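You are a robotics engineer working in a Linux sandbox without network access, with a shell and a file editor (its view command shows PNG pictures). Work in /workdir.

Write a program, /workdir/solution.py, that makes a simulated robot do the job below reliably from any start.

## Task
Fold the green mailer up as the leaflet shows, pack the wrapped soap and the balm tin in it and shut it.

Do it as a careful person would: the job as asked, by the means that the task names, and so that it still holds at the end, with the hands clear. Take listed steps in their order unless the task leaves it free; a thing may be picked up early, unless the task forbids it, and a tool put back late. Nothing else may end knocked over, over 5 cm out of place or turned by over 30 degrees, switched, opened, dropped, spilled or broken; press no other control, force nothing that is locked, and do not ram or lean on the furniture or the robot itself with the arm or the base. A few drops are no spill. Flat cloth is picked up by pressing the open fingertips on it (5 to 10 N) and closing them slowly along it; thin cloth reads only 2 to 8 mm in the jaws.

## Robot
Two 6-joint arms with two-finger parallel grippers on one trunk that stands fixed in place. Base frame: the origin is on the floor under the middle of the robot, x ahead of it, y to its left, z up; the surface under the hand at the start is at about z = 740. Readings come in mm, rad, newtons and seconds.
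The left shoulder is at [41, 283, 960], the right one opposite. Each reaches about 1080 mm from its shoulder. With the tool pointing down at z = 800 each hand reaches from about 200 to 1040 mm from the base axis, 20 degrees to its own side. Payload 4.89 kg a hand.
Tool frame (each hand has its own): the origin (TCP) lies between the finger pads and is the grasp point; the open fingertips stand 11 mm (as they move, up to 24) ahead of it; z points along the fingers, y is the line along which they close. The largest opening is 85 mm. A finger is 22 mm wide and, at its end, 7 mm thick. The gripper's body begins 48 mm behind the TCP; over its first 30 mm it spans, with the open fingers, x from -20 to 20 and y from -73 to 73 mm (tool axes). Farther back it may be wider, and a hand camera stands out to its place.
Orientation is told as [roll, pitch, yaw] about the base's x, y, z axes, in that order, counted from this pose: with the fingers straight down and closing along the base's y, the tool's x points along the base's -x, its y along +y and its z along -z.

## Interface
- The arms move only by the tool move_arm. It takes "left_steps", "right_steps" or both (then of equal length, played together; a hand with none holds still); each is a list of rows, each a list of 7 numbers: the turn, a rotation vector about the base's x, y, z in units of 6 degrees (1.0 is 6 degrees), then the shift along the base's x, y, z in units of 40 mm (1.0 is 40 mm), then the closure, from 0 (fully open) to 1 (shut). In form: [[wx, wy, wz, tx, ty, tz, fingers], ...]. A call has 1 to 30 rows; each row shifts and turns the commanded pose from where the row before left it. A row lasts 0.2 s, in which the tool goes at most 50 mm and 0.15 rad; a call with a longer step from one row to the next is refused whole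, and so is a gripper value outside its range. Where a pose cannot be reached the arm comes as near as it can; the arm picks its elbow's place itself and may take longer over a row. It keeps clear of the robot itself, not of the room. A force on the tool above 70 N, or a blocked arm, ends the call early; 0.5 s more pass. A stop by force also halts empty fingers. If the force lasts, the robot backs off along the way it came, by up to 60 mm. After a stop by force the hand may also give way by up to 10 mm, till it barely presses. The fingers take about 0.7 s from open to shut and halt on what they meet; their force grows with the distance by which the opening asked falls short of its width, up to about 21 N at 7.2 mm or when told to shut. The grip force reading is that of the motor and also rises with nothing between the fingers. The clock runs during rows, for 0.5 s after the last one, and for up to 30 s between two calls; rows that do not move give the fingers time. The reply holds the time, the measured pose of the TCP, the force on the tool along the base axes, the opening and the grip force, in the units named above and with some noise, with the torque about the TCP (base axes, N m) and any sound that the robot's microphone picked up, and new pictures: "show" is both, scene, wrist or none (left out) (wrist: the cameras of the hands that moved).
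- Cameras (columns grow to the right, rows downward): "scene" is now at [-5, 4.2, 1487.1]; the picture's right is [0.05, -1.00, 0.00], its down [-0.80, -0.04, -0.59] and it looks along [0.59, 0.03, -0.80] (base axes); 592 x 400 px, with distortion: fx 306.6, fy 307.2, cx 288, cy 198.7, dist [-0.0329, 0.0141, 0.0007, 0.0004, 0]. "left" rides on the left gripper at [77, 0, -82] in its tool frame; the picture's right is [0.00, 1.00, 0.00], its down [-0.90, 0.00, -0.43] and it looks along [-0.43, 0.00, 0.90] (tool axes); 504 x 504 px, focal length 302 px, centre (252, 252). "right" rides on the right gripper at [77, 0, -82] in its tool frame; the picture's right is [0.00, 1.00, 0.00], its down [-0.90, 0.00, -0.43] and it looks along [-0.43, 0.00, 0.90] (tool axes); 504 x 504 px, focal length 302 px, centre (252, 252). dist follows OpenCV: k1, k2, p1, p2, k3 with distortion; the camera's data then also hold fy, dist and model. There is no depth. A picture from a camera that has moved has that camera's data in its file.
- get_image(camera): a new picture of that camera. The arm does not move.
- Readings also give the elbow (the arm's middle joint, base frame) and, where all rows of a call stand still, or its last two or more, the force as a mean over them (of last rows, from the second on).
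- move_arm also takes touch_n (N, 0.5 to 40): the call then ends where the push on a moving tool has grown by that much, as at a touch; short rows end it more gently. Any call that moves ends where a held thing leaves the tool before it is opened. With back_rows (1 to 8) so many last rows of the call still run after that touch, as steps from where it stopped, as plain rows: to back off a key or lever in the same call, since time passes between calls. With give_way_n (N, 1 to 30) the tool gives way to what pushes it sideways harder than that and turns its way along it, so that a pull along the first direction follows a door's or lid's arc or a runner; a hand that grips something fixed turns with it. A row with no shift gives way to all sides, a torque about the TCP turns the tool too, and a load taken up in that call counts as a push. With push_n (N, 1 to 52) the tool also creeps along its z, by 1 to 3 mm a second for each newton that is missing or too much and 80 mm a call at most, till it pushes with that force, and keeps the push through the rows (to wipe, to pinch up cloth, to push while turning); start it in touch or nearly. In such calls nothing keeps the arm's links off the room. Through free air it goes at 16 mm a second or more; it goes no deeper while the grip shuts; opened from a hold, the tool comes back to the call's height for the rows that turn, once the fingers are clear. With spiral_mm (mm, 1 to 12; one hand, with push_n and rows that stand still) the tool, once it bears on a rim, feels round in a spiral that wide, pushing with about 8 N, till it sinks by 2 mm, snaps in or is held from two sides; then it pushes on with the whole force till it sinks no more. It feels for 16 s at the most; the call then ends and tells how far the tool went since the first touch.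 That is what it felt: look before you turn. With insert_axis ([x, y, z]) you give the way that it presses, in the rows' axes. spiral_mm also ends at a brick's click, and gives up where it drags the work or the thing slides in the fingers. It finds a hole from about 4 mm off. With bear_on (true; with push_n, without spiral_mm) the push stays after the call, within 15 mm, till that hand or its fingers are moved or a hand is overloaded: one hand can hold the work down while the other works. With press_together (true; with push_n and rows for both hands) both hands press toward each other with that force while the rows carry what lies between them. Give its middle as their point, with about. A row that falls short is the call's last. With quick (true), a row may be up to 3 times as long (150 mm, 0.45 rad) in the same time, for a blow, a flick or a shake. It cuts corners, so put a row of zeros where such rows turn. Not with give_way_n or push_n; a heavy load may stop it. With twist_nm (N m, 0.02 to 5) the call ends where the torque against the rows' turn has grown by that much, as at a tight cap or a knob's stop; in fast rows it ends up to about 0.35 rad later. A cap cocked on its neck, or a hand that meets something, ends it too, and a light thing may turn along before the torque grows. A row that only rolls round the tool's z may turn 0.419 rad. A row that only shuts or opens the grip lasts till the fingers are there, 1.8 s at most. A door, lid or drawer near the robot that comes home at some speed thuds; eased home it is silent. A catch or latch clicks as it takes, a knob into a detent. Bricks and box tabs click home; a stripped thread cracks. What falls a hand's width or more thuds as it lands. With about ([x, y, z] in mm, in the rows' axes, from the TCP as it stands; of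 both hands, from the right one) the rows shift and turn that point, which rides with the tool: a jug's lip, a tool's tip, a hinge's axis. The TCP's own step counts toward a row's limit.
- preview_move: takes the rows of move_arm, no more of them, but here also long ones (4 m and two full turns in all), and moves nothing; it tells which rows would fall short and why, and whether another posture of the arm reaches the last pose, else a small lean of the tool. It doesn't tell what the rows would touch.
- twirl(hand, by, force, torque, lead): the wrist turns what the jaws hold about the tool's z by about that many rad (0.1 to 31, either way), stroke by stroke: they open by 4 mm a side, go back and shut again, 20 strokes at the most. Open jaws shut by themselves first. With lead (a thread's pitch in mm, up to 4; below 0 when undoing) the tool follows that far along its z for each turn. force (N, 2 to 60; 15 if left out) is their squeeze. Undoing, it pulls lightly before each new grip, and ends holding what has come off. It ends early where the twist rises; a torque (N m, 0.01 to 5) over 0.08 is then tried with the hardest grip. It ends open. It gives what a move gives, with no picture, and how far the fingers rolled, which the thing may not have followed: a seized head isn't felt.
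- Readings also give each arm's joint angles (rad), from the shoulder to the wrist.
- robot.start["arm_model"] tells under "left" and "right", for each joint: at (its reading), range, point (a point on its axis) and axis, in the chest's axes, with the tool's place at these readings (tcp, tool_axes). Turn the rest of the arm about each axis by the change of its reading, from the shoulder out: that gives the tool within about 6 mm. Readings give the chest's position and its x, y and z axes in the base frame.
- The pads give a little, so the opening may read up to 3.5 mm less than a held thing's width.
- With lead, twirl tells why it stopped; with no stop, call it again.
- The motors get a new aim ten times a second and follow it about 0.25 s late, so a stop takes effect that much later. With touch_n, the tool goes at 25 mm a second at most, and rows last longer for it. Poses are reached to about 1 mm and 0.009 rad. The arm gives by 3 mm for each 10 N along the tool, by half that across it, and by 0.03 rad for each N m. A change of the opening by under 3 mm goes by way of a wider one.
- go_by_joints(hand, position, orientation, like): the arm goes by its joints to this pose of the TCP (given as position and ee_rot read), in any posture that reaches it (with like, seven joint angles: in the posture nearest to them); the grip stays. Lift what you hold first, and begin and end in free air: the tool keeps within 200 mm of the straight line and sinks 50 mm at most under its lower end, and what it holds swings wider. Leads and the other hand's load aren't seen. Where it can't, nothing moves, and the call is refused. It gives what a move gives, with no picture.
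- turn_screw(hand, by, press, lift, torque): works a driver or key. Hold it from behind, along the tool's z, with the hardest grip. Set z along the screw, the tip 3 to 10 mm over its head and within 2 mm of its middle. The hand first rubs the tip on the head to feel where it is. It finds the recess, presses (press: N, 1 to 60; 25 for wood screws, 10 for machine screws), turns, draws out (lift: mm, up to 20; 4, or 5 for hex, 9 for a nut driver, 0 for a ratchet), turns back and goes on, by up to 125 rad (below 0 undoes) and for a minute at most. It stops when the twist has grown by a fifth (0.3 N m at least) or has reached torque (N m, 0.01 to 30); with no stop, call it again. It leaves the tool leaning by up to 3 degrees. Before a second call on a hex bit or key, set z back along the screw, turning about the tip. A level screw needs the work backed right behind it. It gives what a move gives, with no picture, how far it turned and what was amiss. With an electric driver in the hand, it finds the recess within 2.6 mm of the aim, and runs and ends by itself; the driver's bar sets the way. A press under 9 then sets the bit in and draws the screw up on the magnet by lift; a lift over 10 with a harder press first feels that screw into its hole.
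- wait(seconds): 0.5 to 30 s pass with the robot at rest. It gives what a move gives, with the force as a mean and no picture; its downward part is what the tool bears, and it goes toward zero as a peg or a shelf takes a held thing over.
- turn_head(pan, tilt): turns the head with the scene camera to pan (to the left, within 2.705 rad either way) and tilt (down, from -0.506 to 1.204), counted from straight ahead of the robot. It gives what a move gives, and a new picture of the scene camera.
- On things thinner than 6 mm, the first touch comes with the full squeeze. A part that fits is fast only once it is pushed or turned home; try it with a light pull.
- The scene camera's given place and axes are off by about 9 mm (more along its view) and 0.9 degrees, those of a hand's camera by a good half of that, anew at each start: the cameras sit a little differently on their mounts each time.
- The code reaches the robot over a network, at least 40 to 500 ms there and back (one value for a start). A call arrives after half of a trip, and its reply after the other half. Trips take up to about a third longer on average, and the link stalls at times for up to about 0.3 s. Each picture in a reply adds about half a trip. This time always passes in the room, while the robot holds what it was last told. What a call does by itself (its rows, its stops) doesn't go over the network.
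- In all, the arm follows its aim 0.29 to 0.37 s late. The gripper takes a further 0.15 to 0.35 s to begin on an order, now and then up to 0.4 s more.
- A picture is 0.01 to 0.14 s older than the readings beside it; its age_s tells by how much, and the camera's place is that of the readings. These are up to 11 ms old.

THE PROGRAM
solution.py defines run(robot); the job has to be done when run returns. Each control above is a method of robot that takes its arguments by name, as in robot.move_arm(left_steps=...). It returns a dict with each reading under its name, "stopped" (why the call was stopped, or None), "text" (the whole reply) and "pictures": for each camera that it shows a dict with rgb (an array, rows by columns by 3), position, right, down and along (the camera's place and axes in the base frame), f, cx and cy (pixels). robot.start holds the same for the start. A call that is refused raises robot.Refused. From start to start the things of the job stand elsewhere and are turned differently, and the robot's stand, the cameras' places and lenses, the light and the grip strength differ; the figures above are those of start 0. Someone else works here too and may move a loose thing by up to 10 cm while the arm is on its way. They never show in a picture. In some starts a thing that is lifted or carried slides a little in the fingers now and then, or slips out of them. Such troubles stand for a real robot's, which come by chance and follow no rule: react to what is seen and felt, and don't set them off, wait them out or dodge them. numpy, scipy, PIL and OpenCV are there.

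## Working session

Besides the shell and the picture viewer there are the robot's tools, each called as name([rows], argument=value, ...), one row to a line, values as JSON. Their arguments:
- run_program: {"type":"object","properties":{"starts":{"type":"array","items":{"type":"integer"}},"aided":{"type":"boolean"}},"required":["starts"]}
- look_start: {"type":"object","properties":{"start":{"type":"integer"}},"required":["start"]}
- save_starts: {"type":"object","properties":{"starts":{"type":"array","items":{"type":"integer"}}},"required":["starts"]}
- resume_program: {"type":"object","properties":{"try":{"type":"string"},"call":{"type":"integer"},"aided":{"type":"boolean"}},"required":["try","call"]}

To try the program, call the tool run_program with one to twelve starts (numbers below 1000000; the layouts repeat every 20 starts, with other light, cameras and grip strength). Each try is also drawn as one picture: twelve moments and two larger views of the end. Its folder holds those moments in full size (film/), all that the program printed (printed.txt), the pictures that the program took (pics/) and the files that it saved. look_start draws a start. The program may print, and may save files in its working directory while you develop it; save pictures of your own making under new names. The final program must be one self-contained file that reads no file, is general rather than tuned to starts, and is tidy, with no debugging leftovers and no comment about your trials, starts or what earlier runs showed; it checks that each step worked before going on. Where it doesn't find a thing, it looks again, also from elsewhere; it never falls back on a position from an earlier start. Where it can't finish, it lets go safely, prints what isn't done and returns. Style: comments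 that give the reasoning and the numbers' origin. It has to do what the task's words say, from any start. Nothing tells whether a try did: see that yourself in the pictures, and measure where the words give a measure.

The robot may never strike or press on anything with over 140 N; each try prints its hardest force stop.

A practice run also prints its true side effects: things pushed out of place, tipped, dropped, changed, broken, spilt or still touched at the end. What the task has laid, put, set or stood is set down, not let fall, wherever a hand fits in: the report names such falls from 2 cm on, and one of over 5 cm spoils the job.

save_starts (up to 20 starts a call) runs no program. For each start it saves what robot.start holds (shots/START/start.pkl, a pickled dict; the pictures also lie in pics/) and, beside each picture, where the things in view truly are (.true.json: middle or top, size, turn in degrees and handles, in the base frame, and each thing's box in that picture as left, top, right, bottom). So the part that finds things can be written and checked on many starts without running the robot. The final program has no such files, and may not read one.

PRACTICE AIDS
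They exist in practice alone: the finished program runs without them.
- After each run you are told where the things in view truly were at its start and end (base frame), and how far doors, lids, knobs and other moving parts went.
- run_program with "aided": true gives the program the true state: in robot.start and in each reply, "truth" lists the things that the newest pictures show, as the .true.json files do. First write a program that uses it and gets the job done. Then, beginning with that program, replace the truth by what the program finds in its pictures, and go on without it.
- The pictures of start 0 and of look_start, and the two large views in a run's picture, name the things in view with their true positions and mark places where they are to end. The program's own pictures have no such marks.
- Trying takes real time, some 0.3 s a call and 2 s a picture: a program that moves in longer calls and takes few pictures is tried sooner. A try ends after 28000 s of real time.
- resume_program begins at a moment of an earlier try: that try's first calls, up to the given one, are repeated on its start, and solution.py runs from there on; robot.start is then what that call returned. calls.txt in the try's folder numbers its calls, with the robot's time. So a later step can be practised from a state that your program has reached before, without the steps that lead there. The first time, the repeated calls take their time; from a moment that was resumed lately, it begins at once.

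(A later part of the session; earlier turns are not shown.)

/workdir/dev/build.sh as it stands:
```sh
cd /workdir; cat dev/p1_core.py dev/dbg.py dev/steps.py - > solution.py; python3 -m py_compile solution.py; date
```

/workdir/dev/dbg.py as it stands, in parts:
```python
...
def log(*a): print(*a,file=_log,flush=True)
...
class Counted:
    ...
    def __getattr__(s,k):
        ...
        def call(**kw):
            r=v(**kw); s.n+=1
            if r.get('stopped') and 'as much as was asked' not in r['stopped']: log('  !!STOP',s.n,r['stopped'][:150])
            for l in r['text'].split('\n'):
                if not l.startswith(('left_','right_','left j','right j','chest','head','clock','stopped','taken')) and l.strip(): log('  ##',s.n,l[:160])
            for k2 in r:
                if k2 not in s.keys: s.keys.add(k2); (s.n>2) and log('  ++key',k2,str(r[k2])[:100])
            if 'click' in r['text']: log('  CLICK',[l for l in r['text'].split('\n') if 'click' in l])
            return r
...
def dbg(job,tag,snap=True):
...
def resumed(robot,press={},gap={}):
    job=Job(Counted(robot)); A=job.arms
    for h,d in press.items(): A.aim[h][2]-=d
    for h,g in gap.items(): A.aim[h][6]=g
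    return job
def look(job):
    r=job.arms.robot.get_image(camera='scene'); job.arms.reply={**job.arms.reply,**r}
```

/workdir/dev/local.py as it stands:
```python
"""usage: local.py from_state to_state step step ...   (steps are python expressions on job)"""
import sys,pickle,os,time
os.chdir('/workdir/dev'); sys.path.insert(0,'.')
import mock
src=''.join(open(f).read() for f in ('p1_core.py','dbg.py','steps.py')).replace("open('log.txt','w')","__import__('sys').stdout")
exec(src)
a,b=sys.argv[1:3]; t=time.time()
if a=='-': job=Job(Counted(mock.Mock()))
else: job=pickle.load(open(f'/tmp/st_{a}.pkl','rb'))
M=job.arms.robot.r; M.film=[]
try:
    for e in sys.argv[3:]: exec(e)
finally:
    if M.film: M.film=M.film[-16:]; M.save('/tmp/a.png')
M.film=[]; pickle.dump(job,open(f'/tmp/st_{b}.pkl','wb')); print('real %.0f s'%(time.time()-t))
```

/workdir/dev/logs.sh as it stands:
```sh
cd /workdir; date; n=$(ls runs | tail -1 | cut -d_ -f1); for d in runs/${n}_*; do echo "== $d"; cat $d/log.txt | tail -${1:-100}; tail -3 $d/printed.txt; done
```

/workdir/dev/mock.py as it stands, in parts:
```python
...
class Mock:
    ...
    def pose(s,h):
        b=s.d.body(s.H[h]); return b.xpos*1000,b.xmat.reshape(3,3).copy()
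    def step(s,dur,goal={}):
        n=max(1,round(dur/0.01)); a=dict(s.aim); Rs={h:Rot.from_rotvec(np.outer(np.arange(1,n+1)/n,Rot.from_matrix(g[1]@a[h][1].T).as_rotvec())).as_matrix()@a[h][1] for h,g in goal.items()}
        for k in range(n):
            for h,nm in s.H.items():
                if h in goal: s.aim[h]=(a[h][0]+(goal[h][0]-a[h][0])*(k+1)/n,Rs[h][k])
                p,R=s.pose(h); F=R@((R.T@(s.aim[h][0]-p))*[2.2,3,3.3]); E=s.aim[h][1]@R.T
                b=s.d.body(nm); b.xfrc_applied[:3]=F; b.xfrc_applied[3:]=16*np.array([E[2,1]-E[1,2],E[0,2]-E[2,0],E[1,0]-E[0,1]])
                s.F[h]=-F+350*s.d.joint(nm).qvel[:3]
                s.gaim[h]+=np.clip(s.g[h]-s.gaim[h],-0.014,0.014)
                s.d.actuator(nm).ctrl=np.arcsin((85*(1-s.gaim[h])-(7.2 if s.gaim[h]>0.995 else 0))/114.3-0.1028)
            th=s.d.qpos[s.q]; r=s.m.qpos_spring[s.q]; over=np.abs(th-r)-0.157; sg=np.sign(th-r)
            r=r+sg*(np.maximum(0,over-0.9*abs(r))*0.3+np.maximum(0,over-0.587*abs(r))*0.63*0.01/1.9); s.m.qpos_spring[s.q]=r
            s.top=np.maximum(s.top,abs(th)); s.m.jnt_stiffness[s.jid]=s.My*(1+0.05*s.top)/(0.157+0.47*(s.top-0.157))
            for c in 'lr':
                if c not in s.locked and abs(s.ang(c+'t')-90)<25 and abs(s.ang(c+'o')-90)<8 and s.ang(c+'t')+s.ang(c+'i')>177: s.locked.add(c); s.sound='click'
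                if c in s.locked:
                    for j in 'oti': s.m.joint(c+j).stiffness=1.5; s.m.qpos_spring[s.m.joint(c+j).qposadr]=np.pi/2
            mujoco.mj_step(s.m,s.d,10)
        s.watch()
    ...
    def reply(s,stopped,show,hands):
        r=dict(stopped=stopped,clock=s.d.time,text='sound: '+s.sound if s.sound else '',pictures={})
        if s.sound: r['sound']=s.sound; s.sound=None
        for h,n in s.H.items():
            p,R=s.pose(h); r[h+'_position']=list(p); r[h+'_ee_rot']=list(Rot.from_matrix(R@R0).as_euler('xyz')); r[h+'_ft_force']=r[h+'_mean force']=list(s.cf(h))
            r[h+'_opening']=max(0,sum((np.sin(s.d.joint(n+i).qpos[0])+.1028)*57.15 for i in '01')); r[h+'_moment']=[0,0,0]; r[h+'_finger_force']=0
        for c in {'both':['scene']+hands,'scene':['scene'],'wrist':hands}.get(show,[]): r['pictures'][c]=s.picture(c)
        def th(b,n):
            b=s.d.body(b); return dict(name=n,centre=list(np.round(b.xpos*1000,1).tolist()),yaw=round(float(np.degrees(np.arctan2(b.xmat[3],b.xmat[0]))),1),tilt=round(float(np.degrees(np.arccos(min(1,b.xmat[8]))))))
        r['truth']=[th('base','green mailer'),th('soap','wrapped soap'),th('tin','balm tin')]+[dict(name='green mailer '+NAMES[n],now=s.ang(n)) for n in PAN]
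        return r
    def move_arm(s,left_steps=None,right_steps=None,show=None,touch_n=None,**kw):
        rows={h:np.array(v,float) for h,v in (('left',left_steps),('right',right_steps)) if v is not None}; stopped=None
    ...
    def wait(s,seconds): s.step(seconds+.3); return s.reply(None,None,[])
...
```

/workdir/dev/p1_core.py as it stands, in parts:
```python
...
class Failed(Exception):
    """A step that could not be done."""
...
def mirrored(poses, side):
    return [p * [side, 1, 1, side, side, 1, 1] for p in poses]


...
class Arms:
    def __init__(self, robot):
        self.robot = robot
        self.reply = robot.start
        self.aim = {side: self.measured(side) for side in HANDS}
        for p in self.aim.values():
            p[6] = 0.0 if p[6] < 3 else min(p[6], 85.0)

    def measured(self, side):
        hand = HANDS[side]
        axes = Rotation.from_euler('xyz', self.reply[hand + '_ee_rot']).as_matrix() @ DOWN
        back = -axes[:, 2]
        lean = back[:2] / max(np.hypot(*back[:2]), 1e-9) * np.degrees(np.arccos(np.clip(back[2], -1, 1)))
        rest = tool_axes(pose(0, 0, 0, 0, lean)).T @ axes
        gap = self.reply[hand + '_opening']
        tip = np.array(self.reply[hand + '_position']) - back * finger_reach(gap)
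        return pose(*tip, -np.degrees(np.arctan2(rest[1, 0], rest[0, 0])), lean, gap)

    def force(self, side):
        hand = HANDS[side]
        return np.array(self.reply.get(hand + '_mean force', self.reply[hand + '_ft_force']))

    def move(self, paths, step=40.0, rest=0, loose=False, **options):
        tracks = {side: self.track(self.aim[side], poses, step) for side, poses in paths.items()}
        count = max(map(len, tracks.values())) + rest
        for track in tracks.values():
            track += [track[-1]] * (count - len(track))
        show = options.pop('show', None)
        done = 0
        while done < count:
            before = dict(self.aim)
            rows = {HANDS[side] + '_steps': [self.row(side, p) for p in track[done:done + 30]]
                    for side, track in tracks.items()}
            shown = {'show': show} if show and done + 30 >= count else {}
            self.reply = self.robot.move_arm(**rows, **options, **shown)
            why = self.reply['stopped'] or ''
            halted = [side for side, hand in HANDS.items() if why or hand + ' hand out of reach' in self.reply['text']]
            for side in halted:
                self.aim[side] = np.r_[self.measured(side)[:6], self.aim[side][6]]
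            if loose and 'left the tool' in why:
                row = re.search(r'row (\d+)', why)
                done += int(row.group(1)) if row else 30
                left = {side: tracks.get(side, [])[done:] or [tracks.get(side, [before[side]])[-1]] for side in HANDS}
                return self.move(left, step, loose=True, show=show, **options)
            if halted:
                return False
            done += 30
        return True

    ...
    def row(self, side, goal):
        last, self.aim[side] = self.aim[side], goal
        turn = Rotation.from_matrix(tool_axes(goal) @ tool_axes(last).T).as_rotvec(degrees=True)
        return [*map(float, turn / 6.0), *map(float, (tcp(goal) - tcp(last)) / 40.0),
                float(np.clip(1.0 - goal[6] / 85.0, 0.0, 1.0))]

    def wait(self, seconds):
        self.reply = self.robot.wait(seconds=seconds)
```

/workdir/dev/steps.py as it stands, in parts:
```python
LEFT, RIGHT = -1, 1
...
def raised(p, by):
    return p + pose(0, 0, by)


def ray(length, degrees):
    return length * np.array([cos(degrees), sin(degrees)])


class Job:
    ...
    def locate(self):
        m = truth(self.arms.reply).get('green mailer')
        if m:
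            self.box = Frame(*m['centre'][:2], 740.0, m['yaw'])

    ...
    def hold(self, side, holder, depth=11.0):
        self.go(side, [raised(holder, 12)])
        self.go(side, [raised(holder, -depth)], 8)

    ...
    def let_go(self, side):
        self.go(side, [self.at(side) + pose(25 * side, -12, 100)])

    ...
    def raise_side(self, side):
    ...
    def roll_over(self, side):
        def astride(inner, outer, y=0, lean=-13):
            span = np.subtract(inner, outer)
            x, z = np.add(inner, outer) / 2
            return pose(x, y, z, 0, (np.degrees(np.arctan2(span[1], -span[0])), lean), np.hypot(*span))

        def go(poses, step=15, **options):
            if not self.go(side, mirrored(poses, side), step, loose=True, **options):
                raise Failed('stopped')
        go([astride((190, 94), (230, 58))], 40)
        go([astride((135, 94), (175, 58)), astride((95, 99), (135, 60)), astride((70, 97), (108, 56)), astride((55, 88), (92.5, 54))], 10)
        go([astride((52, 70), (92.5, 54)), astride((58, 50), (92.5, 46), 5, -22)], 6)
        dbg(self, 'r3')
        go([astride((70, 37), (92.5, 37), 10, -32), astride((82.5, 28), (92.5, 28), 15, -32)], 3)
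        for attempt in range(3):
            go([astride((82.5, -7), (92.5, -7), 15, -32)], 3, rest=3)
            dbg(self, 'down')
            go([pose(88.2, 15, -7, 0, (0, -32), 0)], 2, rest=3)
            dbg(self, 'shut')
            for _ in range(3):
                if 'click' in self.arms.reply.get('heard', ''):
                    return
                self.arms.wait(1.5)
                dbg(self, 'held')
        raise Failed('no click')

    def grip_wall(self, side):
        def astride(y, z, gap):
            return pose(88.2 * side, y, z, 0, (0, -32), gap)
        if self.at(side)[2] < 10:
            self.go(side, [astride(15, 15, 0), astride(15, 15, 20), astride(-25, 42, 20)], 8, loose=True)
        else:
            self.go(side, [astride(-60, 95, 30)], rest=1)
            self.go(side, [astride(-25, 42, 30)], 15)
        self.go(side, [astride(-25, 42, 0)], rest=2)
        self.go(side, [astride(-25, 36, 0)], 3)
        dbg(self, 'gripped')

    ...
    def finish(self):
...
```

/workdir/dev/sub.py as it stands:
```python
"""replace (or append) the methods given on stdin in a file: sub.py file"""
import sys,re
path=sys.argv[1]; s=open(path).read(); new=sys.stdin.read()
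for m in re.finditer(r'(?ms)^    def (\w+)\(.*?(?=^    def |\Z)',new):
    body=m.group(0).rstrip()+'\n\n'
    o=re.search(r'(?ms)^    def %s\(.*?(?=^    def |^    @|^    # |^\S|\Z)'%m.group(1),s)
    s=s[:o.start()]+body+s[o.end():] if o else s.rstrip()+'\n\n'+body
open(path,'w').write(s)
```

View /tmp/a.png

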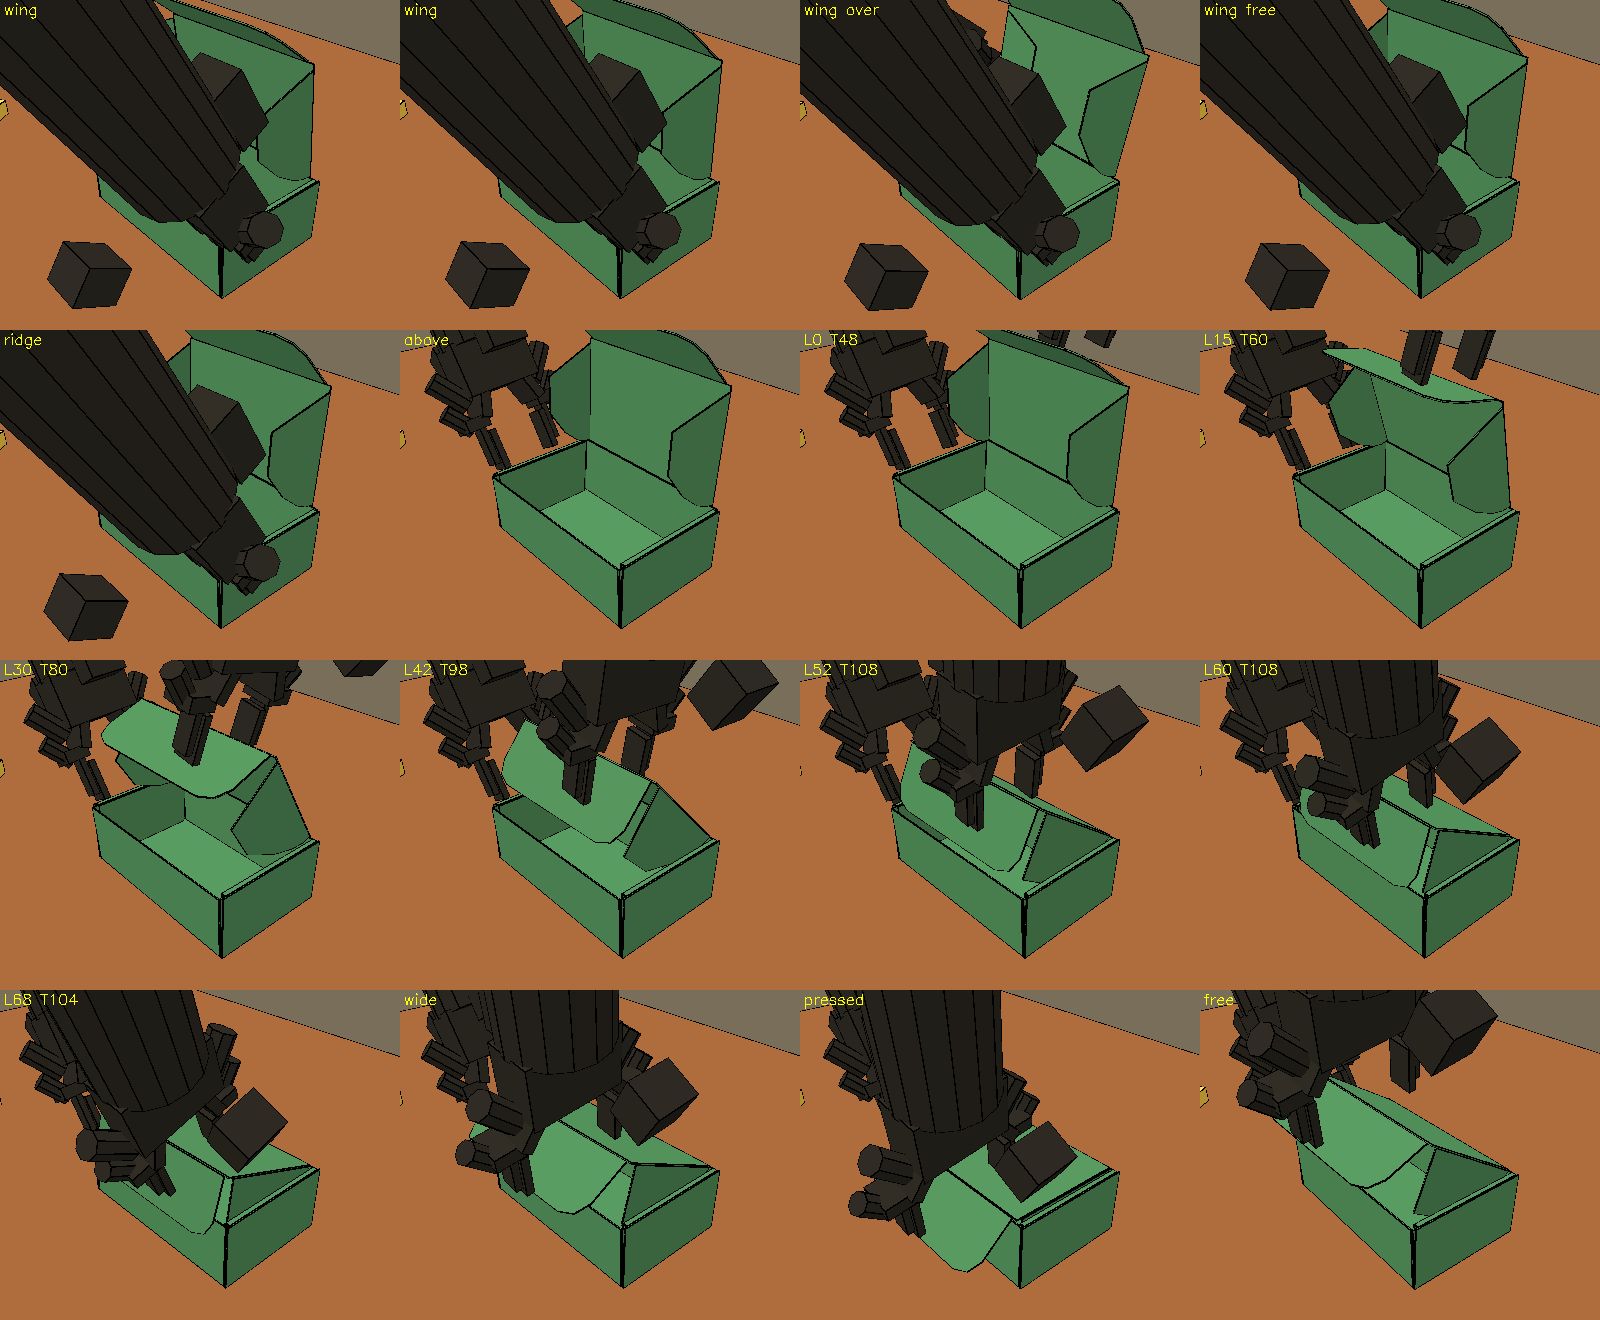

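```bash
cd /workdir; python3 dev/sub.py dev/steps.py <<'EOF'
    def ridge_hold(self, side):
        holder = mirrored([pose(97, -18, 68.5, 90, (13, -32))], side)[0]
        self.go(side, [holder + pose(25 * side, -40, 30), holder + pose(8 * side, 0, 20)])
        self.hold(side, holder, 9)
        dbg(self, 'ridge')

    def shut_lid(self, side, gap=50.0):
        x = 20.0
        hinge = np.array([55.0, 65.0])

        def jaws(front, lean):
            y, z = front + ray(gap / 2, -lean)
            return pose(x, y, z, 90, (0, lean), gap)

        def on_flap(lid, flap, lean):
            rolled = lid + flap + lean < 90
            front = hinge + ray(109.3, 90 + lid) + ray(41 + 7 * rolled, 90 + lid + flap) + ray(0.75, lid + flap)
            return jaws(front + ray(7 * rolled, -lean), lean)

        def on_lid(lid, lean, along=62):
            return jaws(hinge + ray(along, 90 + lid) + ray(0.75, lid) - ray(gap, -lean), lean)

        def go(poses, step=10, **options):
            self.go(side, mirrored(poses, side), step, loose=True, **options)
        first = on_flap(0, 45, 12)
        go([pose(150, -20, 200, 45, (20, -15), 0), pose(120, 70, 235, 90, (10, 5), gap), first + pose(0, 50, 0)], 40)
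        dbg(self, 'above')
        for a in ((0, 45, 12), (15, 62, 10), (28, 85, 0), (40, 105, -18), (50, 113, -33), (62, 113, -26)):
            go([on_flap(*a)], 8)
            dbg(self, f'{a}')
        go([on_lid(70, -14), on_lid(80, 0)], 4)
        dbg(self, 'lid 80')
        go([on_lid(91, 8)], 3, rest=20)
        dbg(self, 'pressed')
        go([raised(on_lid(91, 8), 70)], 10, rest=10, show='both')
        dbg(self, 'free')
EOF
python3 dev/local.py - d "M.put(F=87,B=87,T=46,rw=97,lw=97,**{c+k:90 for c in 'lr' for k in ('fe','be','o','t','i')})" "job.arms.wait(1); dbg(job,'')" "job.go(RIGHT,[pose(100,-60,100,0,(0,-30))])" "job.ridge_hold(LEFT)" "job.shut_lid(RIGHT)" | cut -c1-260
```

```text
  ## 1 sound: click
  CLICK ['sound: click']
#1 t1 :  box[0,0,1;0,0] F=87 B=88 T=46 lfe=90 rfe=90 lbe=90 rbe=90 lo=90 lt=90 li=90 ro=90 rt=90 ri=90 lw=97 rw=97  |  
#5 t10 ridge: Lf[0,-1,18] box[0,0,1;0,0]   | l_pad-lt:14 
#6 t15 above: Lf[-2,0,17] box[0,0,1;0,0] lfe=91 lbe=91  | l_pad-lt:13 lbe-lo:2 lfe-lo:0 
#7 t17 (0, 45, 12): Lf[-2,0,17] box[0,0,1;0,0] L=1 T=47  | lfe-lo:0 lbe-lo:2 l_pad-lt:12 
#8 t20 (15, 62, 10): Lf[-2,0,17] box[0,0,1;0,0] B=91 L=13 T=64  | lfe-lo:0 r_pad-T:0 lbe-lo:2 l_pad-lt:12 B-lt:0 B-li:0 B-rt:0 
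#9 t22 (28, 85, 0): Lf[-2,0,17] Rf[0,-1,1] box[0,0,1;0,0] L=26 T=85  | lfe-lo:0 B-lt:0 B-li:0 B-rt:0 r_pad-T:1 lbe-lo:2 l_pad-lt:12 
#10 t23 (40, 105, -18): Lf[-3,0,17] Rf[1,-1,1] box[1,0,1;0,0] L=38 T=104  | lfe-lo:0 B-lt:0 B-rt:0 r_pad-T:1 lbe-lo:2 l_pad-lt:12 
#11 t24 (50, 113, -33): Lf[-3,0,17] Rf[1,-1,1] box[1,0,1;0,0] L=48 T=112  | lfe-lo:0 r_pad-T:1 lbe-lo:2 l_pad-lt:12 
#12 t26 (62, 113, -26): Lf[-3,0,17] Rf[1,-1,1] box[1,0,1;0,0] L=60  | lfe-lo:0 r_pad-T:1 lbe-lo:2 l_pad-lt:12 r_pad-L:0 
#13 t27 lid 80: Lf[-3,0,17] box[1,0,1;0,0] B=89 L=81 T=95  | lfe-lo:0 r_pad-L:2 r_pad-T:2 lbe-lo:3 lbe-li:0 l_pad-lt:12 F-T:1 lfe-lt:1 
#14 t33 pressed: Lf[-3,0,16] box[1,1,1;0,0] L=92 T=87  | F-T:0 lfe-lt:0 r_pad-L:0 lbe-lo:3 l_pad-lt:12 lfe-lo:0 
#15 t37 free: Lf[-3,0,16] box[2,1,1;0,0] L=90 T=89  | F-T:0 lfe-lo:0 lbe-lo:3 l_pad-lt:12 lfe-lt:0 
real 9 s
```

```bash
cd /workdir; sh dev/build.sh <<'EOF'
def run(robot):
    job=resumed(robot,{LEFT:9}); look(job); job.locate()
    try:
        job.roll_over(RIGHT); job.grip_wall(RIGHT); job.let_go(LEFT); job.go(LEFT,[pose(-200,-20,100,-90)],show='both'); job.locate()
        job.raise_side(LEFT); job.roll_over(LEFT); look(job); job.finish()
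    except Failed as e: log(e)
EOF
```

```text
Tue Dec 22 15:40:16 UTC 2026
```

resume_program(try="014_start46", call=64, aided=true)

```text
start 46: the program ran to its end; ended at 218 s after 22 calls; force stops 0; side effects: gift box is still touched; gift box right side is still touched; gift box right roll is still touched; gift box right inner is still touched; picture: runs/021_start46/film.png
truly, at the start (base frame, mm): green mailer middle [522.0, -26.0, 741.0], turned -82.0 degrees; wrapped soap middle [431.0, 236.0, 750.0], turned -143.0 degrees; green mailer inside top [526.0, -26.0, 742.0], turned -82.0 degrees; balm tin middle [432.0, -361.0, 749.0], turned -90.0 degrees; green mailer right inner wall middle [548.0, -215.0, 741.0], turned to 0.0 degrees (shut 90.0, open 0.0); green mailer right wall top middle [544.0, -182.0, 741.0], turned to 0.0 degrees (shut 90.0, open 0.0); green mailer right outer wall middle [539.0, -148.0, 741.0], turned to -0.0 degrees (shut 90.0, open 0.0); green mailer right back ear middle [623.0, -126.0, 741.0], turned to 0.0 degrees (shut 90.0, open 0.0); green mailer right front ear middle [452.0, -150.0, 741.0], turned to -0.0 degrees (shut 90.0, open 0.0); green mailer left inner wall middle [495.0, 163.0, 741.0], turned to 0.0 degrees (shut 90.0, open 0.0); green mailer left wall top middle [500.0, 130.0, 741.0], turned to 0.0 degrees (shut 90.0, open 0.0); green mailer left outer wall middle [505.0, 96.0, 741.0], turned to -0.0 degrees (shut 90.0, open 0.0); green mailer left back ear middle [591.0, 98.0, 741.0], turned to 0.0 degrees (shut 90.0, open 0.0); green mailer right lid wing middle [711.0, -107.0, 741.0], turned to 0.0 degrees (shut 90.0, open 0.0); green mailer left front ear middle [420.0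, 74.0, 741.0], turned to -0.0 degrees (shut 90.0, open 0.0); green mailer left lid wing middle [681.0, 104.0, 741.0], turned to 0.0 degrees (shut 90.0, open 0.0)
truly, at the end (base frame, mm): green mailer middle [528.0, -26.0, 741.0], turned -80.0 degrees; wrapped soap middle [431.0, 236.0, 750.0], turned -143.0 degrees; green mailer inside top [532.0, -25.0, 742.0], turned -80.0 degrees; balm tin middle [432.0, -361.0, 749.0], turned -90.0 degrees; green mailer right inner wall middle [544.0, -111.0, 773.0], turned to 86.0 degrees (shut 90.0, open 0.0); green mailer right outer wall middle [545.0, -116.0, 773.0], turned to 90.0 degrees (shut 90.0, open 0.0); green mailer right back ear middle [578.0, -107.0, 774.0], turned to 89.6 degrees (shut 90.0, open 0.0); green mailer right front ear middle [511.0, -120.0, 773.0], turned to 89.6 degrees (shut 90.0, open 0.0); green mailer left front ear middle [479.0, 54.0, 774.0], turned to 91.7 degrees (shut 90.0, open 0.0); green mailer left back ear middle [546.0, 66.0, 774.0], turned to 91.4 degrees (shut 90.0, open 0.0); green mailer front wall middle [470.0, -37.0, 772.0], turned to 84.8 degrees (shut 90.0, open 0.0); green mailer left outer wall middle [506.0, 95.0, 741.0], turned to 0.4 degrees (shut 90.0, open 0.0); green mailer back wall middle [586.0, -16.0, 773.0], turned to 84.8 degrees (shut 90.0, open 0.0); green mailer left wall top middle [500.0, 128.0, 742.0], turned to 0.8 degrees (shut 90.0, open 0.0); green mailer right lid wing middle [613.0, -119.0, 861.0], turned to 0.1 degrees (shut 90.0, open 0.0); green mailer lid middle [594.0, -14.0, 860.0], turned to 0.1 degrees (shut 90.0, open 0.0)
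truly, parts that move: green mailer right inner wall turns from 90 (shut) to 0 (open) degrees: 0 at the start, 0 to 126.2 on the way, 86 at the end; green mailer right wall top turns from 90 (shut) to 0 (open) degrees: 0 at the start, 0 to 94.5 on the way, 94.5 at the end; green mailer right outer wall turns from 90 (shut) to 0 (open) degrees: -0 at the start, -0 to 91.6 on the way, 90 at the end; green mailer right back ear turns from 90 (shut) to 0 (open) degrees: 0 at the start, 0 to 100.1 on the way, 89.6 at the end; green mailer right front ear turns from 90 (shut) to 0 (open) degrees: -0 at the start, -0 to 98 on the way, 89.6 at the end; green mailer left inner wall turns from 90 (shut) to 0 (open) degrees: 0 at the start, 0 to 0 on the way, 0 at the end; green mailer left wall top turns from 90 (shut) to 0 (open) degrees: 0 at the start, 0 to 0.9 on the way, 0.8 at the end; green mailer left outer wall turns from 90 (shut) to 0 (open) degrees: -0 at the start, -0 to 0.6 on the way, 0.4 at the end
```

```bash
cd /workdir; sh dev/logs.sh 68
```

```text
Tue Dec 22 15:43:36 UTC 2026
== runs/021_start46
#4 t177 r3: Lf[-4,-2,26] Rf[0,0,2] box[0,0,1;0,0] F=80 B=82 lfe=92 rfe=91 lbe=92 rbe=89 ro=89 rt=10 ri=117
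  !!STOP 5 stopped in row 10 (right hand): the held thing left the tool; the commanded pose is now the measured one
  ++key stopped in row 10 (right hand) the held thing left the tool; the commanded pose is now the measured one
  ++key left joints allow a turn about the tool's z of [1.92, -4.014]
  !!STOP 7 stopped in row 5 (right hand): the held thing left the tool; the commanded pose is now the measured one
  ++key stopped in row 5 (right hand) the held thing left the tool; the commanded pose is now the measured one
  ++key left_mean force [-0.91, 0.92, 22.58]
  ++key right_mean force [-1.98, -5.82, 39.48]
#8 t187 down: Lf[-1,-1,23] Rf[5,-3,39] box[1,2,1;1,0] F=82 rfe=90 ro=90 rt=64 ri=111
#9 t189 shut: Lf[-1,-1,23] Rf[5,-4,38] box[1,2,1;1,0] rt=74 ri=106 AIMr[0,-2,17,-1,0,2,7]
#10 t191 held: Lf[-1,0,23] Rf[5,-4,38] box[1,2,1;1,0] B=83 rt=76 ri=104 AIMr[0,-2,17,-1,0,1,7]
#11 t193 held: Lf[-2,-1,23] Rf[6,-4,38] box[1,2,1;1,0] rt=79 ri=102 AIMr[0,-2,17,0,0,1,7]
#12 t196 held: Lf[-2,-1,23] Rf[7,-4,37] box[1,2,1;1,0] F=83 rt=82 ri=99 AIMr[0,-2,17,0,0,1,7]
  ## 13 heard: click, click
  ++key heard click, click
  CLICK ['heard: click, click']
#13 t198 down: Lf[-2,0,23] Rf[4,-5,35] box[1,2,1;1,0] rfe=91 rbe=91 rt=87 ri=92
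#14 t200 shut: Lf[-2,-1,23] Rf[6,-3,37] box[1,2,1;1,0] B=84 rfe=90 rbe=90 rt=89 ri=91 AIMr[0,-2,16,0,1,1,7]
#15 t202 held: Lf[-2,-1,23] Rf[5,-2,36] box[1,2,1;1,0]  AIMr[0,-2,15,0,1,1,7]
#16 t205 held: Lf[-2,-1,23] Rf[5,-1,36] box[1,2,1;1,0] rt=90 ri=90 AIMr[0,-2,15,0,2,0,7]
#17 t207 held: Lf[-3,-1,23] Rf[5,-1,35] box[1,2,1;1,0] F=84 AIMr[0,-2,15,0,2,0,6]
#18 t210 down: Lf[-2,-1,23] Rf[4,0,36] box[1,2,1;1,0] rfe=91 rbe=91 ri=88
#19 t212 shut: Lf[-2,-1,23] Rf[4,1,38] box[1,2,1;1,0] rfe=90 rbe=90 rt=92 AIMr[1,-1,16,0,1,0,6]
#20 t214 held: Lf[-2,-1,23] Rf[4,1,38] box[1,2,1;1,0]  AIMr[1,-1,15,0,1,0,6]
#21 t216 held: Lf[-3,-3,24] Rf[4,3,37] box[1,1,1;1,0] rt=94 ri=87 AIMr[1,-1,15,0,2,0,6]
#22 t218 held: Lf[-3,-4,24] Rf[4,4,37] box[1,0,1;0,0]  AIMr[1,-1,15,0,2,0,6]
no click
```

```bash
cd /workdir; python3 - <<'EOF'
s=open('dev/p1_core.py').read()
s=s.replace("""        self.reply = robot.start
""","""        self.reply = robot.start
        self.clicks = 0
""")
s=s.replace("self.reply = self.robot.move_arm(**rows, **options, **shown)","self.take(self.robot.move_arm(**rows, **options, **shown))")
s=s.replace("self.reply = self.robot.wait(seconds=seconds)","""self.take(self.robot.wait(seconds=seconds))

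    def take(self, reply):
        self.reply = reply
        self.clicks += str(reply.get('heard')).count('click')""")
s=s.replace("self.aim[side] = np.r_[self.measured(side)[:6], self.aim[side][6]]","self.aim[side] = self.measured(side, self.aim[side][6])")
s=s.replace("def measured(self, side):","def measured(self, side, gap=None):")
s=s.replace("gap = self.reply[hand + '_opening']\n","gap = self.reply[hand + '_opening'] if gap is None else gap\n")
s=s.replace("""                done += int(row.group(1)) if row else 30
""","""                done += int(row.group(1)) if row else 30
                for side, track in tracks.items():
                    self.aim[side] = self.measured(side, track[min(done, count) - 1][6])
""")
open('dev/p1_core.py','w').write(s)
s=open('dev/steps.py').read()
a=s.index("        for attempt in range(3):\n            go([astride((82.5, -7)"); b=s.index("        raise Failed('no click')")
s=s[:a]+"""        self.arms.clicks = 0
        z = -4.0
        for attempt in range(5):
            go([pose(87.5, 15, z, 0, (0, -32), 10)], 3, rest=4)
            dbg(self, 'down')
            if self.arms.clicks < 2:
                go([pose(88.2, 15, z, 0, (0, -32), 0)], 2, rest=3)
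                dbg(self, 'shut')
            if self.arms.clicks >= 2:
                return
            z -= np.clip((42 + 3 * attempt - self.arms.force(side)[2]) / 3.0, -3, 3)
"""+s[b:]
s=s.replace("self.go(side, [astride(15, 15, 0), astride(15, 15, 20), astride(-25, 42, 20)], 8, loose=True)","self.go(side, [astride(15, 15, 14), astride(-25, 42, 20)], 8, loose=True)")
open('dev/steps.py','w').write(s)
s=open('dev/dbg.py').read()
a=s.index("            for k2 in r:"); b=s.index("            return r\n        return call")
open('dev/dbg.py','w').write(s[:a]+s[b:])
s=open('dev/mock.py').read()
s=s.replace("s.sound='click'","s.sound='click, click'").replace("r['sound']","r['heard']").replace("'sound: '","'heard: '")
open('dev/mock.py','w').write(s)
EOF
sh dev/build.sh <<'EOF'
def run(robot):
    job=resumed(robot,{LEFT:9}); look(job); job.locate()
    try:
        job.roll_over(RIGHT); job.grip_wall(RIGHT); job.let_go(LEFT); job.go(LEFT,[pose(-200,-20,100,-90)],show='both'); job.locate()
        job.raise_side(LEFT); job.roll_over(LEFT); look(job); job.finish()
    except Failed as e: log(e)
EOF
```

```text
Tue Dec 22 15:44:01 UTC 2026
```

resume_program(try="014_start46", call=64, aided=true)

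```text
start 46: the program ran to its end; ended at 344 s after 80 calls; force stops 0; side effects: gift box left side is still touched; gift box left roll is still touched; picture: runs/022_start46/film.png
truly, at the start (base frame, mm): green mailer middle [522.0, -26.0, 741.0], turned -82.0 degrees; wrapped soap middle [431.0, 236.0, 750.0], turned -143.0 degrees; green mailer inside top [526.0, -26.0, 742.0], turned -82.0 degrees; balm tin middle [432.0, -361.0, 749.0], turned -90.0 degrees; green mailer right inner wall middle [548.0, -215.0, 741.0], turned to 0.0 degrees (shut 90.0, open 0.0); green mailer right wall top middle [544.0, -182.0, 741.0], turned to 0.0 degrees (shut 90.0, open 0.0); green mailer right outer wall middle [539.0, -148.0, 741.0], turned to -0.0 degrees (shut 90.0, open 0.0); green mailer right back ear middle [623.0, -126.0, 741.0], turned to 0.0 degrees (shut 90.0, open 0.0); green mailer right front ear middle [452.0, -150.0, 741.0], turned to -0.0 degrees (shut 90.0, open 0.0); green mailer left inner wall middle [495.0, 163.0, 741.0], turned to 0.0 degrees (shut 90.0, open 0.0); green mailer left wall top middle [500.0, 130.0, 741.0], turned to 0.0 degrees (shut 90.0, open 0.0); green mailer left outer wall middle [505.0, 96.0, 741.0], turned to -0.0 degrees (shut 90.0, open 0.0); green mailer left back ear middle [591.0, 98.0, 741.0], turned to 0.0 degrees (shut 90.0, open 0.0); green mailer right lid wing middle [711.0, -107.0, 741.0], turned to 0.0 degrees (shut 90.0, open 0.0); green mailer left front ear middle [420.0, 74.0, 741.0], turned to -0.0 degrees (shut 90.0, open 0.0); green mailer left lid wing middle [681.0, 104.0, 741.0], turned to 0.0 degrees (shut 90.0, open 0.0)
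truly, at the end (base frame, mm): green mailer middle [534.0, -24.0, 741.0], turned -80.0 degrees; wrapped soap middle [431.0, 236.0, 750.0], turned -143.0 degrees; balm tin middle [432.0, -361.0, 749.0], turned -90.0 degrees; green mailer left wall top middle [519.0, 63.0, 805.0], turned to 90.3 degrees (shut 90.0, open 0.0); green mailer left front ear middle [485.0, 57.0, 774.0], turned to 89.5 degrees (shut 90.0, open 0.0); green mailer left outer wall middle [518.0, 66.0, 773.0], turned to 89.5 degrees (shut 90.0, open 0.0); green mailer left inner wall middle [519.0, 60.0, 774.0], turned to 89.1 degrees (shut 90.0, open 0.0); green mailer left back ear middle [553.0, 69.0, 774.0], turned to 89.5 degrees (shut 90.0, open 0.0); green mailer lid middle [541.0, -23.0, 805.0], turned to 96.0 degrees (shut 90.0, open 0.0); green mailer tuck flap middle [484.0, -33.0, 776.0], turned to 82.6 degrees (shut 90.0, open 0.0); green mailer front wall middle [476.0, -34.0, 773.0], turned to 84.3 degrees (shut 90.0, open 0.0); green mailer right wall top middle [549.0, -112.0, 805.0], turned to 86.6 degrees (shut 90.0, open 0.0); green mailer right lid wing middle [554.0, -102.0, 781.0], turned to 94.5 degrees (shut 90.0, open 0.0); green mailer right front ear middle [515.0, -117.0, 774.0], turned to 89.5 degrees (shut 90.0, open 0.0); green mailer right inner wall middle [549.0, -109.0, 774.0], turned to 92.7 degrees (shut 90.0, open 0.0); green mailer back wall middle [592.0, -14.0, 773.0], turned to 84.2 degrees (shut 90.0, open 0.0)
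truly, parts that move: green mailer right inner wall turns from 90 (shut) to 0 (open) degrees: 0 at the start, 0 to 127.1 on the way, 92.7 at the end; green mailer right wall top turns from 90 (shut) to 0 (open) degrees: 0 at the start, 0 to 89 on the way, 86.6 at the end; green mailer right outer wall turns from 90 (shut) to 0 (open) degrees: -0 at the start, -0 to 91.6 on the way, 89.5 at the end; green mailer right back ear turns from 90 (shut) to 0 (open) degrees: 0 at the start, 0 to 100.1 on the way, 89.7 at the end; green mailer right front ear turns from 90 (shut) to 0 (open) degrees: -0 at the start, -0 to 98 on the way, 89.5 at the end; green mailer left inner wall turns from 90 (shut) to 0 (open) degrees: 0 at the start, 0 to 127.5 on the way, 89.1 at the end; green mailer left wall top turns from 90 (shut) to 0 (open) degrees: 0 at the start, 0 to 91.4 on the way, 90.3 at the end; green mailer left outer wall turns from 90 (shut) to 0 (open) degrees: -0 at the start, -0.1 to 90.6 on the way, 89.5 at the end
```

```bash
cd /workdir; sh dev/logs.sh 68
```

```text
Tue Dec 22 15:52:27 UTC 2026
== runs/022_start46
#4 t177 r3: Lf[-4,-2,26] Rf[0,0,2] box[0,0,1;0,0] F=80 B=82 lfe=92 rfe=91 lbe=92 rbe=89 ro=89 rt=10 ri=117
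  !!STOP 5 stopped in row 10 (right hand): the held thing left the tool; the commanded pose is now the measured one
  !!STOP 7 stopped in row 6 (right hand): the held thing left the tool; the commanded pose is now the measured one
#8 t187 down: Lf[-1,-1,23] Rf[3,-5,35] box[2,2,1;1,0] F=82 rfe=90 rt=70 ri=106
#9 t189 shut: Lf[-1,0,23] Rf[2,-6,33] box[2,2,1;1,0] rt=73 ri=104 AIMr[-1,-1,14,0,1,1,10]
#10 t192 down: Lf[-1,0,23] Rf[1,-3,40] box[2,2,1;1,0] 
#11 t194 shut: Lf[0,0,23] Rf[0,-4,40] box[2,2,1;1,0] ri=105 AIMr[-1,-2,16,0,1,1,8]
#12 t195 down: Lf[-1,0,23] Rf[0,-3,45] box[2,2,1;1,0] 
#13 t197 shut: Lf[-1,0,23] Rf[4,-2,42] box[1,2,1;1,0]  AIMr[-1,-2,18,0,1,1,8]
#14 t199 down: Lf[-1,0,23] Rf[3,-1,44] box[1,2,1;1,0] F=84 B=84 rfe=91 rbe=91 ro=90 rt=87 ri=93
  ## 15 heard: click, click
#15 t201 shut: Lf[-1,-1,23] Rf[5,1,45] box[1,2,1;1,0] rfe=90 rbe=90 rt=89 ri=91 AIMr[-1,-2,19,0,1,1,7]
#18 t209 gripped: Lf[-2,-1,23] Rf[8,-2,11] box[1,2,1;1,0]  AIMr[0,-2,7,0,0,0,7]
#23 t217 edge: Lf[-10,0,6] Rf[3,-3,14] box[0,1,1;0,0]  AIMr[1,-1,7,0,-1,0,7]
#24 t219 lifted: Lf[-4,0,6] Rf[6,-3,17] box[2,1,1;0,0] lt=6 li=59 AIMr[1,-2,7,0,-1,0,7]
#26 t224 free: Rf[3,-1,16] box[0,1,1;0,0] lt=0 li=26 AIMr[1,-1,7,0,-1,0,7]
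#27 t228 half: Lf[-1,0,0] Rf[3,-1,14] box[0,1,2;0,0] lo=44 lt=8 li=45 AIMr[1,-1,7,0,-1,0,7]
#28 t231 upright: Rf[1,0,12] box[0,1,1;0,0] lo=86 lt=10 li=51 AIMr[1,-1,7,0,-1,0,7]
#29 t233 sprung: Rf[1,-3,17] box[0,1,1;0,0] lo=41 lt=1 li=27 AIMr[1,-1,7,0,-1,0,7]
#32 t241 r3: Rf[2,-1,15] box[0,1,1;0,0] lo=89 lt=10 li=114 AIMr[1,0,7,0,-1,0,7]
  !!STOP 33 stopped in row 10 (left hand): the held thing left the tool; the commanded pose is now the measured one
#35 t249 down: Lf[-5,-1,36] Rf[-1,3,12] box[-1,2,1;-1,0] lfe=90 lbe=90 lt=75 li=102 AIMr[1,0,6,-1,-1,0,7]
#36 t251 shut: Lf[-1,-1,37] Rf[-1,3,12] box[0,2,1;-1,0] li=104 AIMl[0,-1,14,0,1,0,9] AIMr[1,0,6,-1,-1,0,7]
#37 t253 down: Lf[-3,0,37] Rf[-1,3,12] box[0,2,1;-1,0]  AIMr[1,0,6,-1,-1,0,7]
#38 t255 shut: Lf[-2,-3,38] Rf[-1,3,12] box[0,2,1;-1,0]  AIMl[-1,0,15,0,2,0,8] AIMr[1,0,6,-1,-1,0,7]
#39 t256 down: Lf[-3,-2,40] Rf[-1,3,12] box[0,2,1;-1,0] lfe=90 lbe=90 lt=74 li=105 AIMr[1,0,6,-1,-1,0,7]
#40 t258 shut: Lf[-5,-2,43] Rf[-1,3,11] box[0,2,1;-1,0] lfe=90 lbe=90 AIMl[-1,0,17,0,2,0,8] AIMr[1,0,6,-1,-1,0,7]
#41 t260 down: Lf[-4,-1,43] Rf[-1,3,11] box[0,2,1;-1,0]  AIMr[1,0,6,-1,-1,0,7]
#42 t262 shut: Lf[-5,0,45] Rf[-1,2,11] box[0,1,1;-1,0]  AIMl[-1,0,19,0,2,0,8] AIMr[1,-1,6,-1,-1,0,7]
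  ## 43 heard: click, click
#43 t264 down: Lf[-4,0,48] Rf[-1,1,11] box[0,1,1;-1,0] lfe=91 lbe=91 lo=90 lt=91 li=88 AIMr[0,-1,6,-1,-1,0,7]
#47 t270 gripped: Lf[-4,-3,12] Rf[1,0,13] box[0,0,1;0,0] lfe=90 lbe=90 AIMl[-1,0,6,0,0,0,7] AIMr[1,-1,6,0,-1,0,7]
#51 t279 wing: Lf[-2,-1,14] Rf[1,1,0] box[1,0,1;-1,0] rt=88 rw=33 AIMl[0,-1,6,0,-1,0,7]
#52 t280 wing: Lf[-3,-2,14] box[1,0,1;-1,0] L=4 rw=88 AIMl[0,-1,6,0,-1,0,7]
#53 t285 wing over: Lf[-2,-2,14] box[1,1,2;0,0] L=-4 T=45 rw=170 AIMl[0,-1,6,0,-1,0,7]
#54 t287 wing free: Lf[-1,-1,14] box[1,1,1;0,0] rw=95 AIMl[0,-1,6,0,-1,0,7]
#58 t293 gripped: Lf[-1,-1,14] Rf[4,1,8] box[1,1,1;0,0] ri=93 AIMl[0,-1,6,0,-1,0,7] AIMr[1,-1,5,0,0,0,7]
#62 t301 wing: Lf[0,2,-1] Rf[2,0,8] box[-1,-2,1;1,0] lt=90 lw=30 AIMr[1,1,5,1,0,0,7]
#63 t303 wing: Rf[1,0,8] box[-1,-1,1;0,0] lw=89 AIMr[1,0,5,0,0,0,7]
#64 t307 wing over: Rf[1,0,9] box[0,0,1;0,0] lw=171 AIMr[1,0,5,0,0,0,7]
#65 t309 wing free: Rf[2,-2,10] box[0,0,1;0,0] lw=95 AIMr[1,0,5,0,0,0,7]
#68 t316 ridge: Lf[1,-3,14] Rf[1,1,5] box[-1,0,1;0,0]  AIMr[1,0,5,0,0,0,7]
#71 t323 above: Lf[-1,-2,13] box[0,0,2;0,1] L=-1 rt=87 AIMr[0,0,3,0,0,0,0]
#72 t325 (0, 45, 12): Lf[0,-1,13] Rf[1,1,-0] box[0,0,1;0,0] L=6 T=48
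#73 t328 (15, 62, 10): Lf[0,0,14] Rf[0,1,2] box[0,0,1;0,0] L=17 T=69
#74 t329 (28, 85, 0): Lf[0,-1,13] Rf[1,1,1] box[0,0,1;0,0] L=38 T=71
#75 t331 (40, 105, -18): Lf[1,0,14] Rf[1,-2,2] box[0,0,1;0,0] L=48 T=92
#76 t332 (50, 113, -33): Lf[1,0,12] Rf[0,-2,1] box[0,1,1;0,0] L=56 T=100
#77 t333 (62, 113, -26): Lf[0,0,13] Rf[1,0,2] box[0,1,1;0,0] L=68
#78 t335 lid 80: Lf[0,0,13] Rf[1,1,1] box[0,1,1;0,0] L=85 T=89
#79 t340 pressed: Lf[0,0,14] box[0,1,1;0,0] L=96 T=83
#80 t344 free: Lf[0,0,14] box[0,1,1;0,0] 
```

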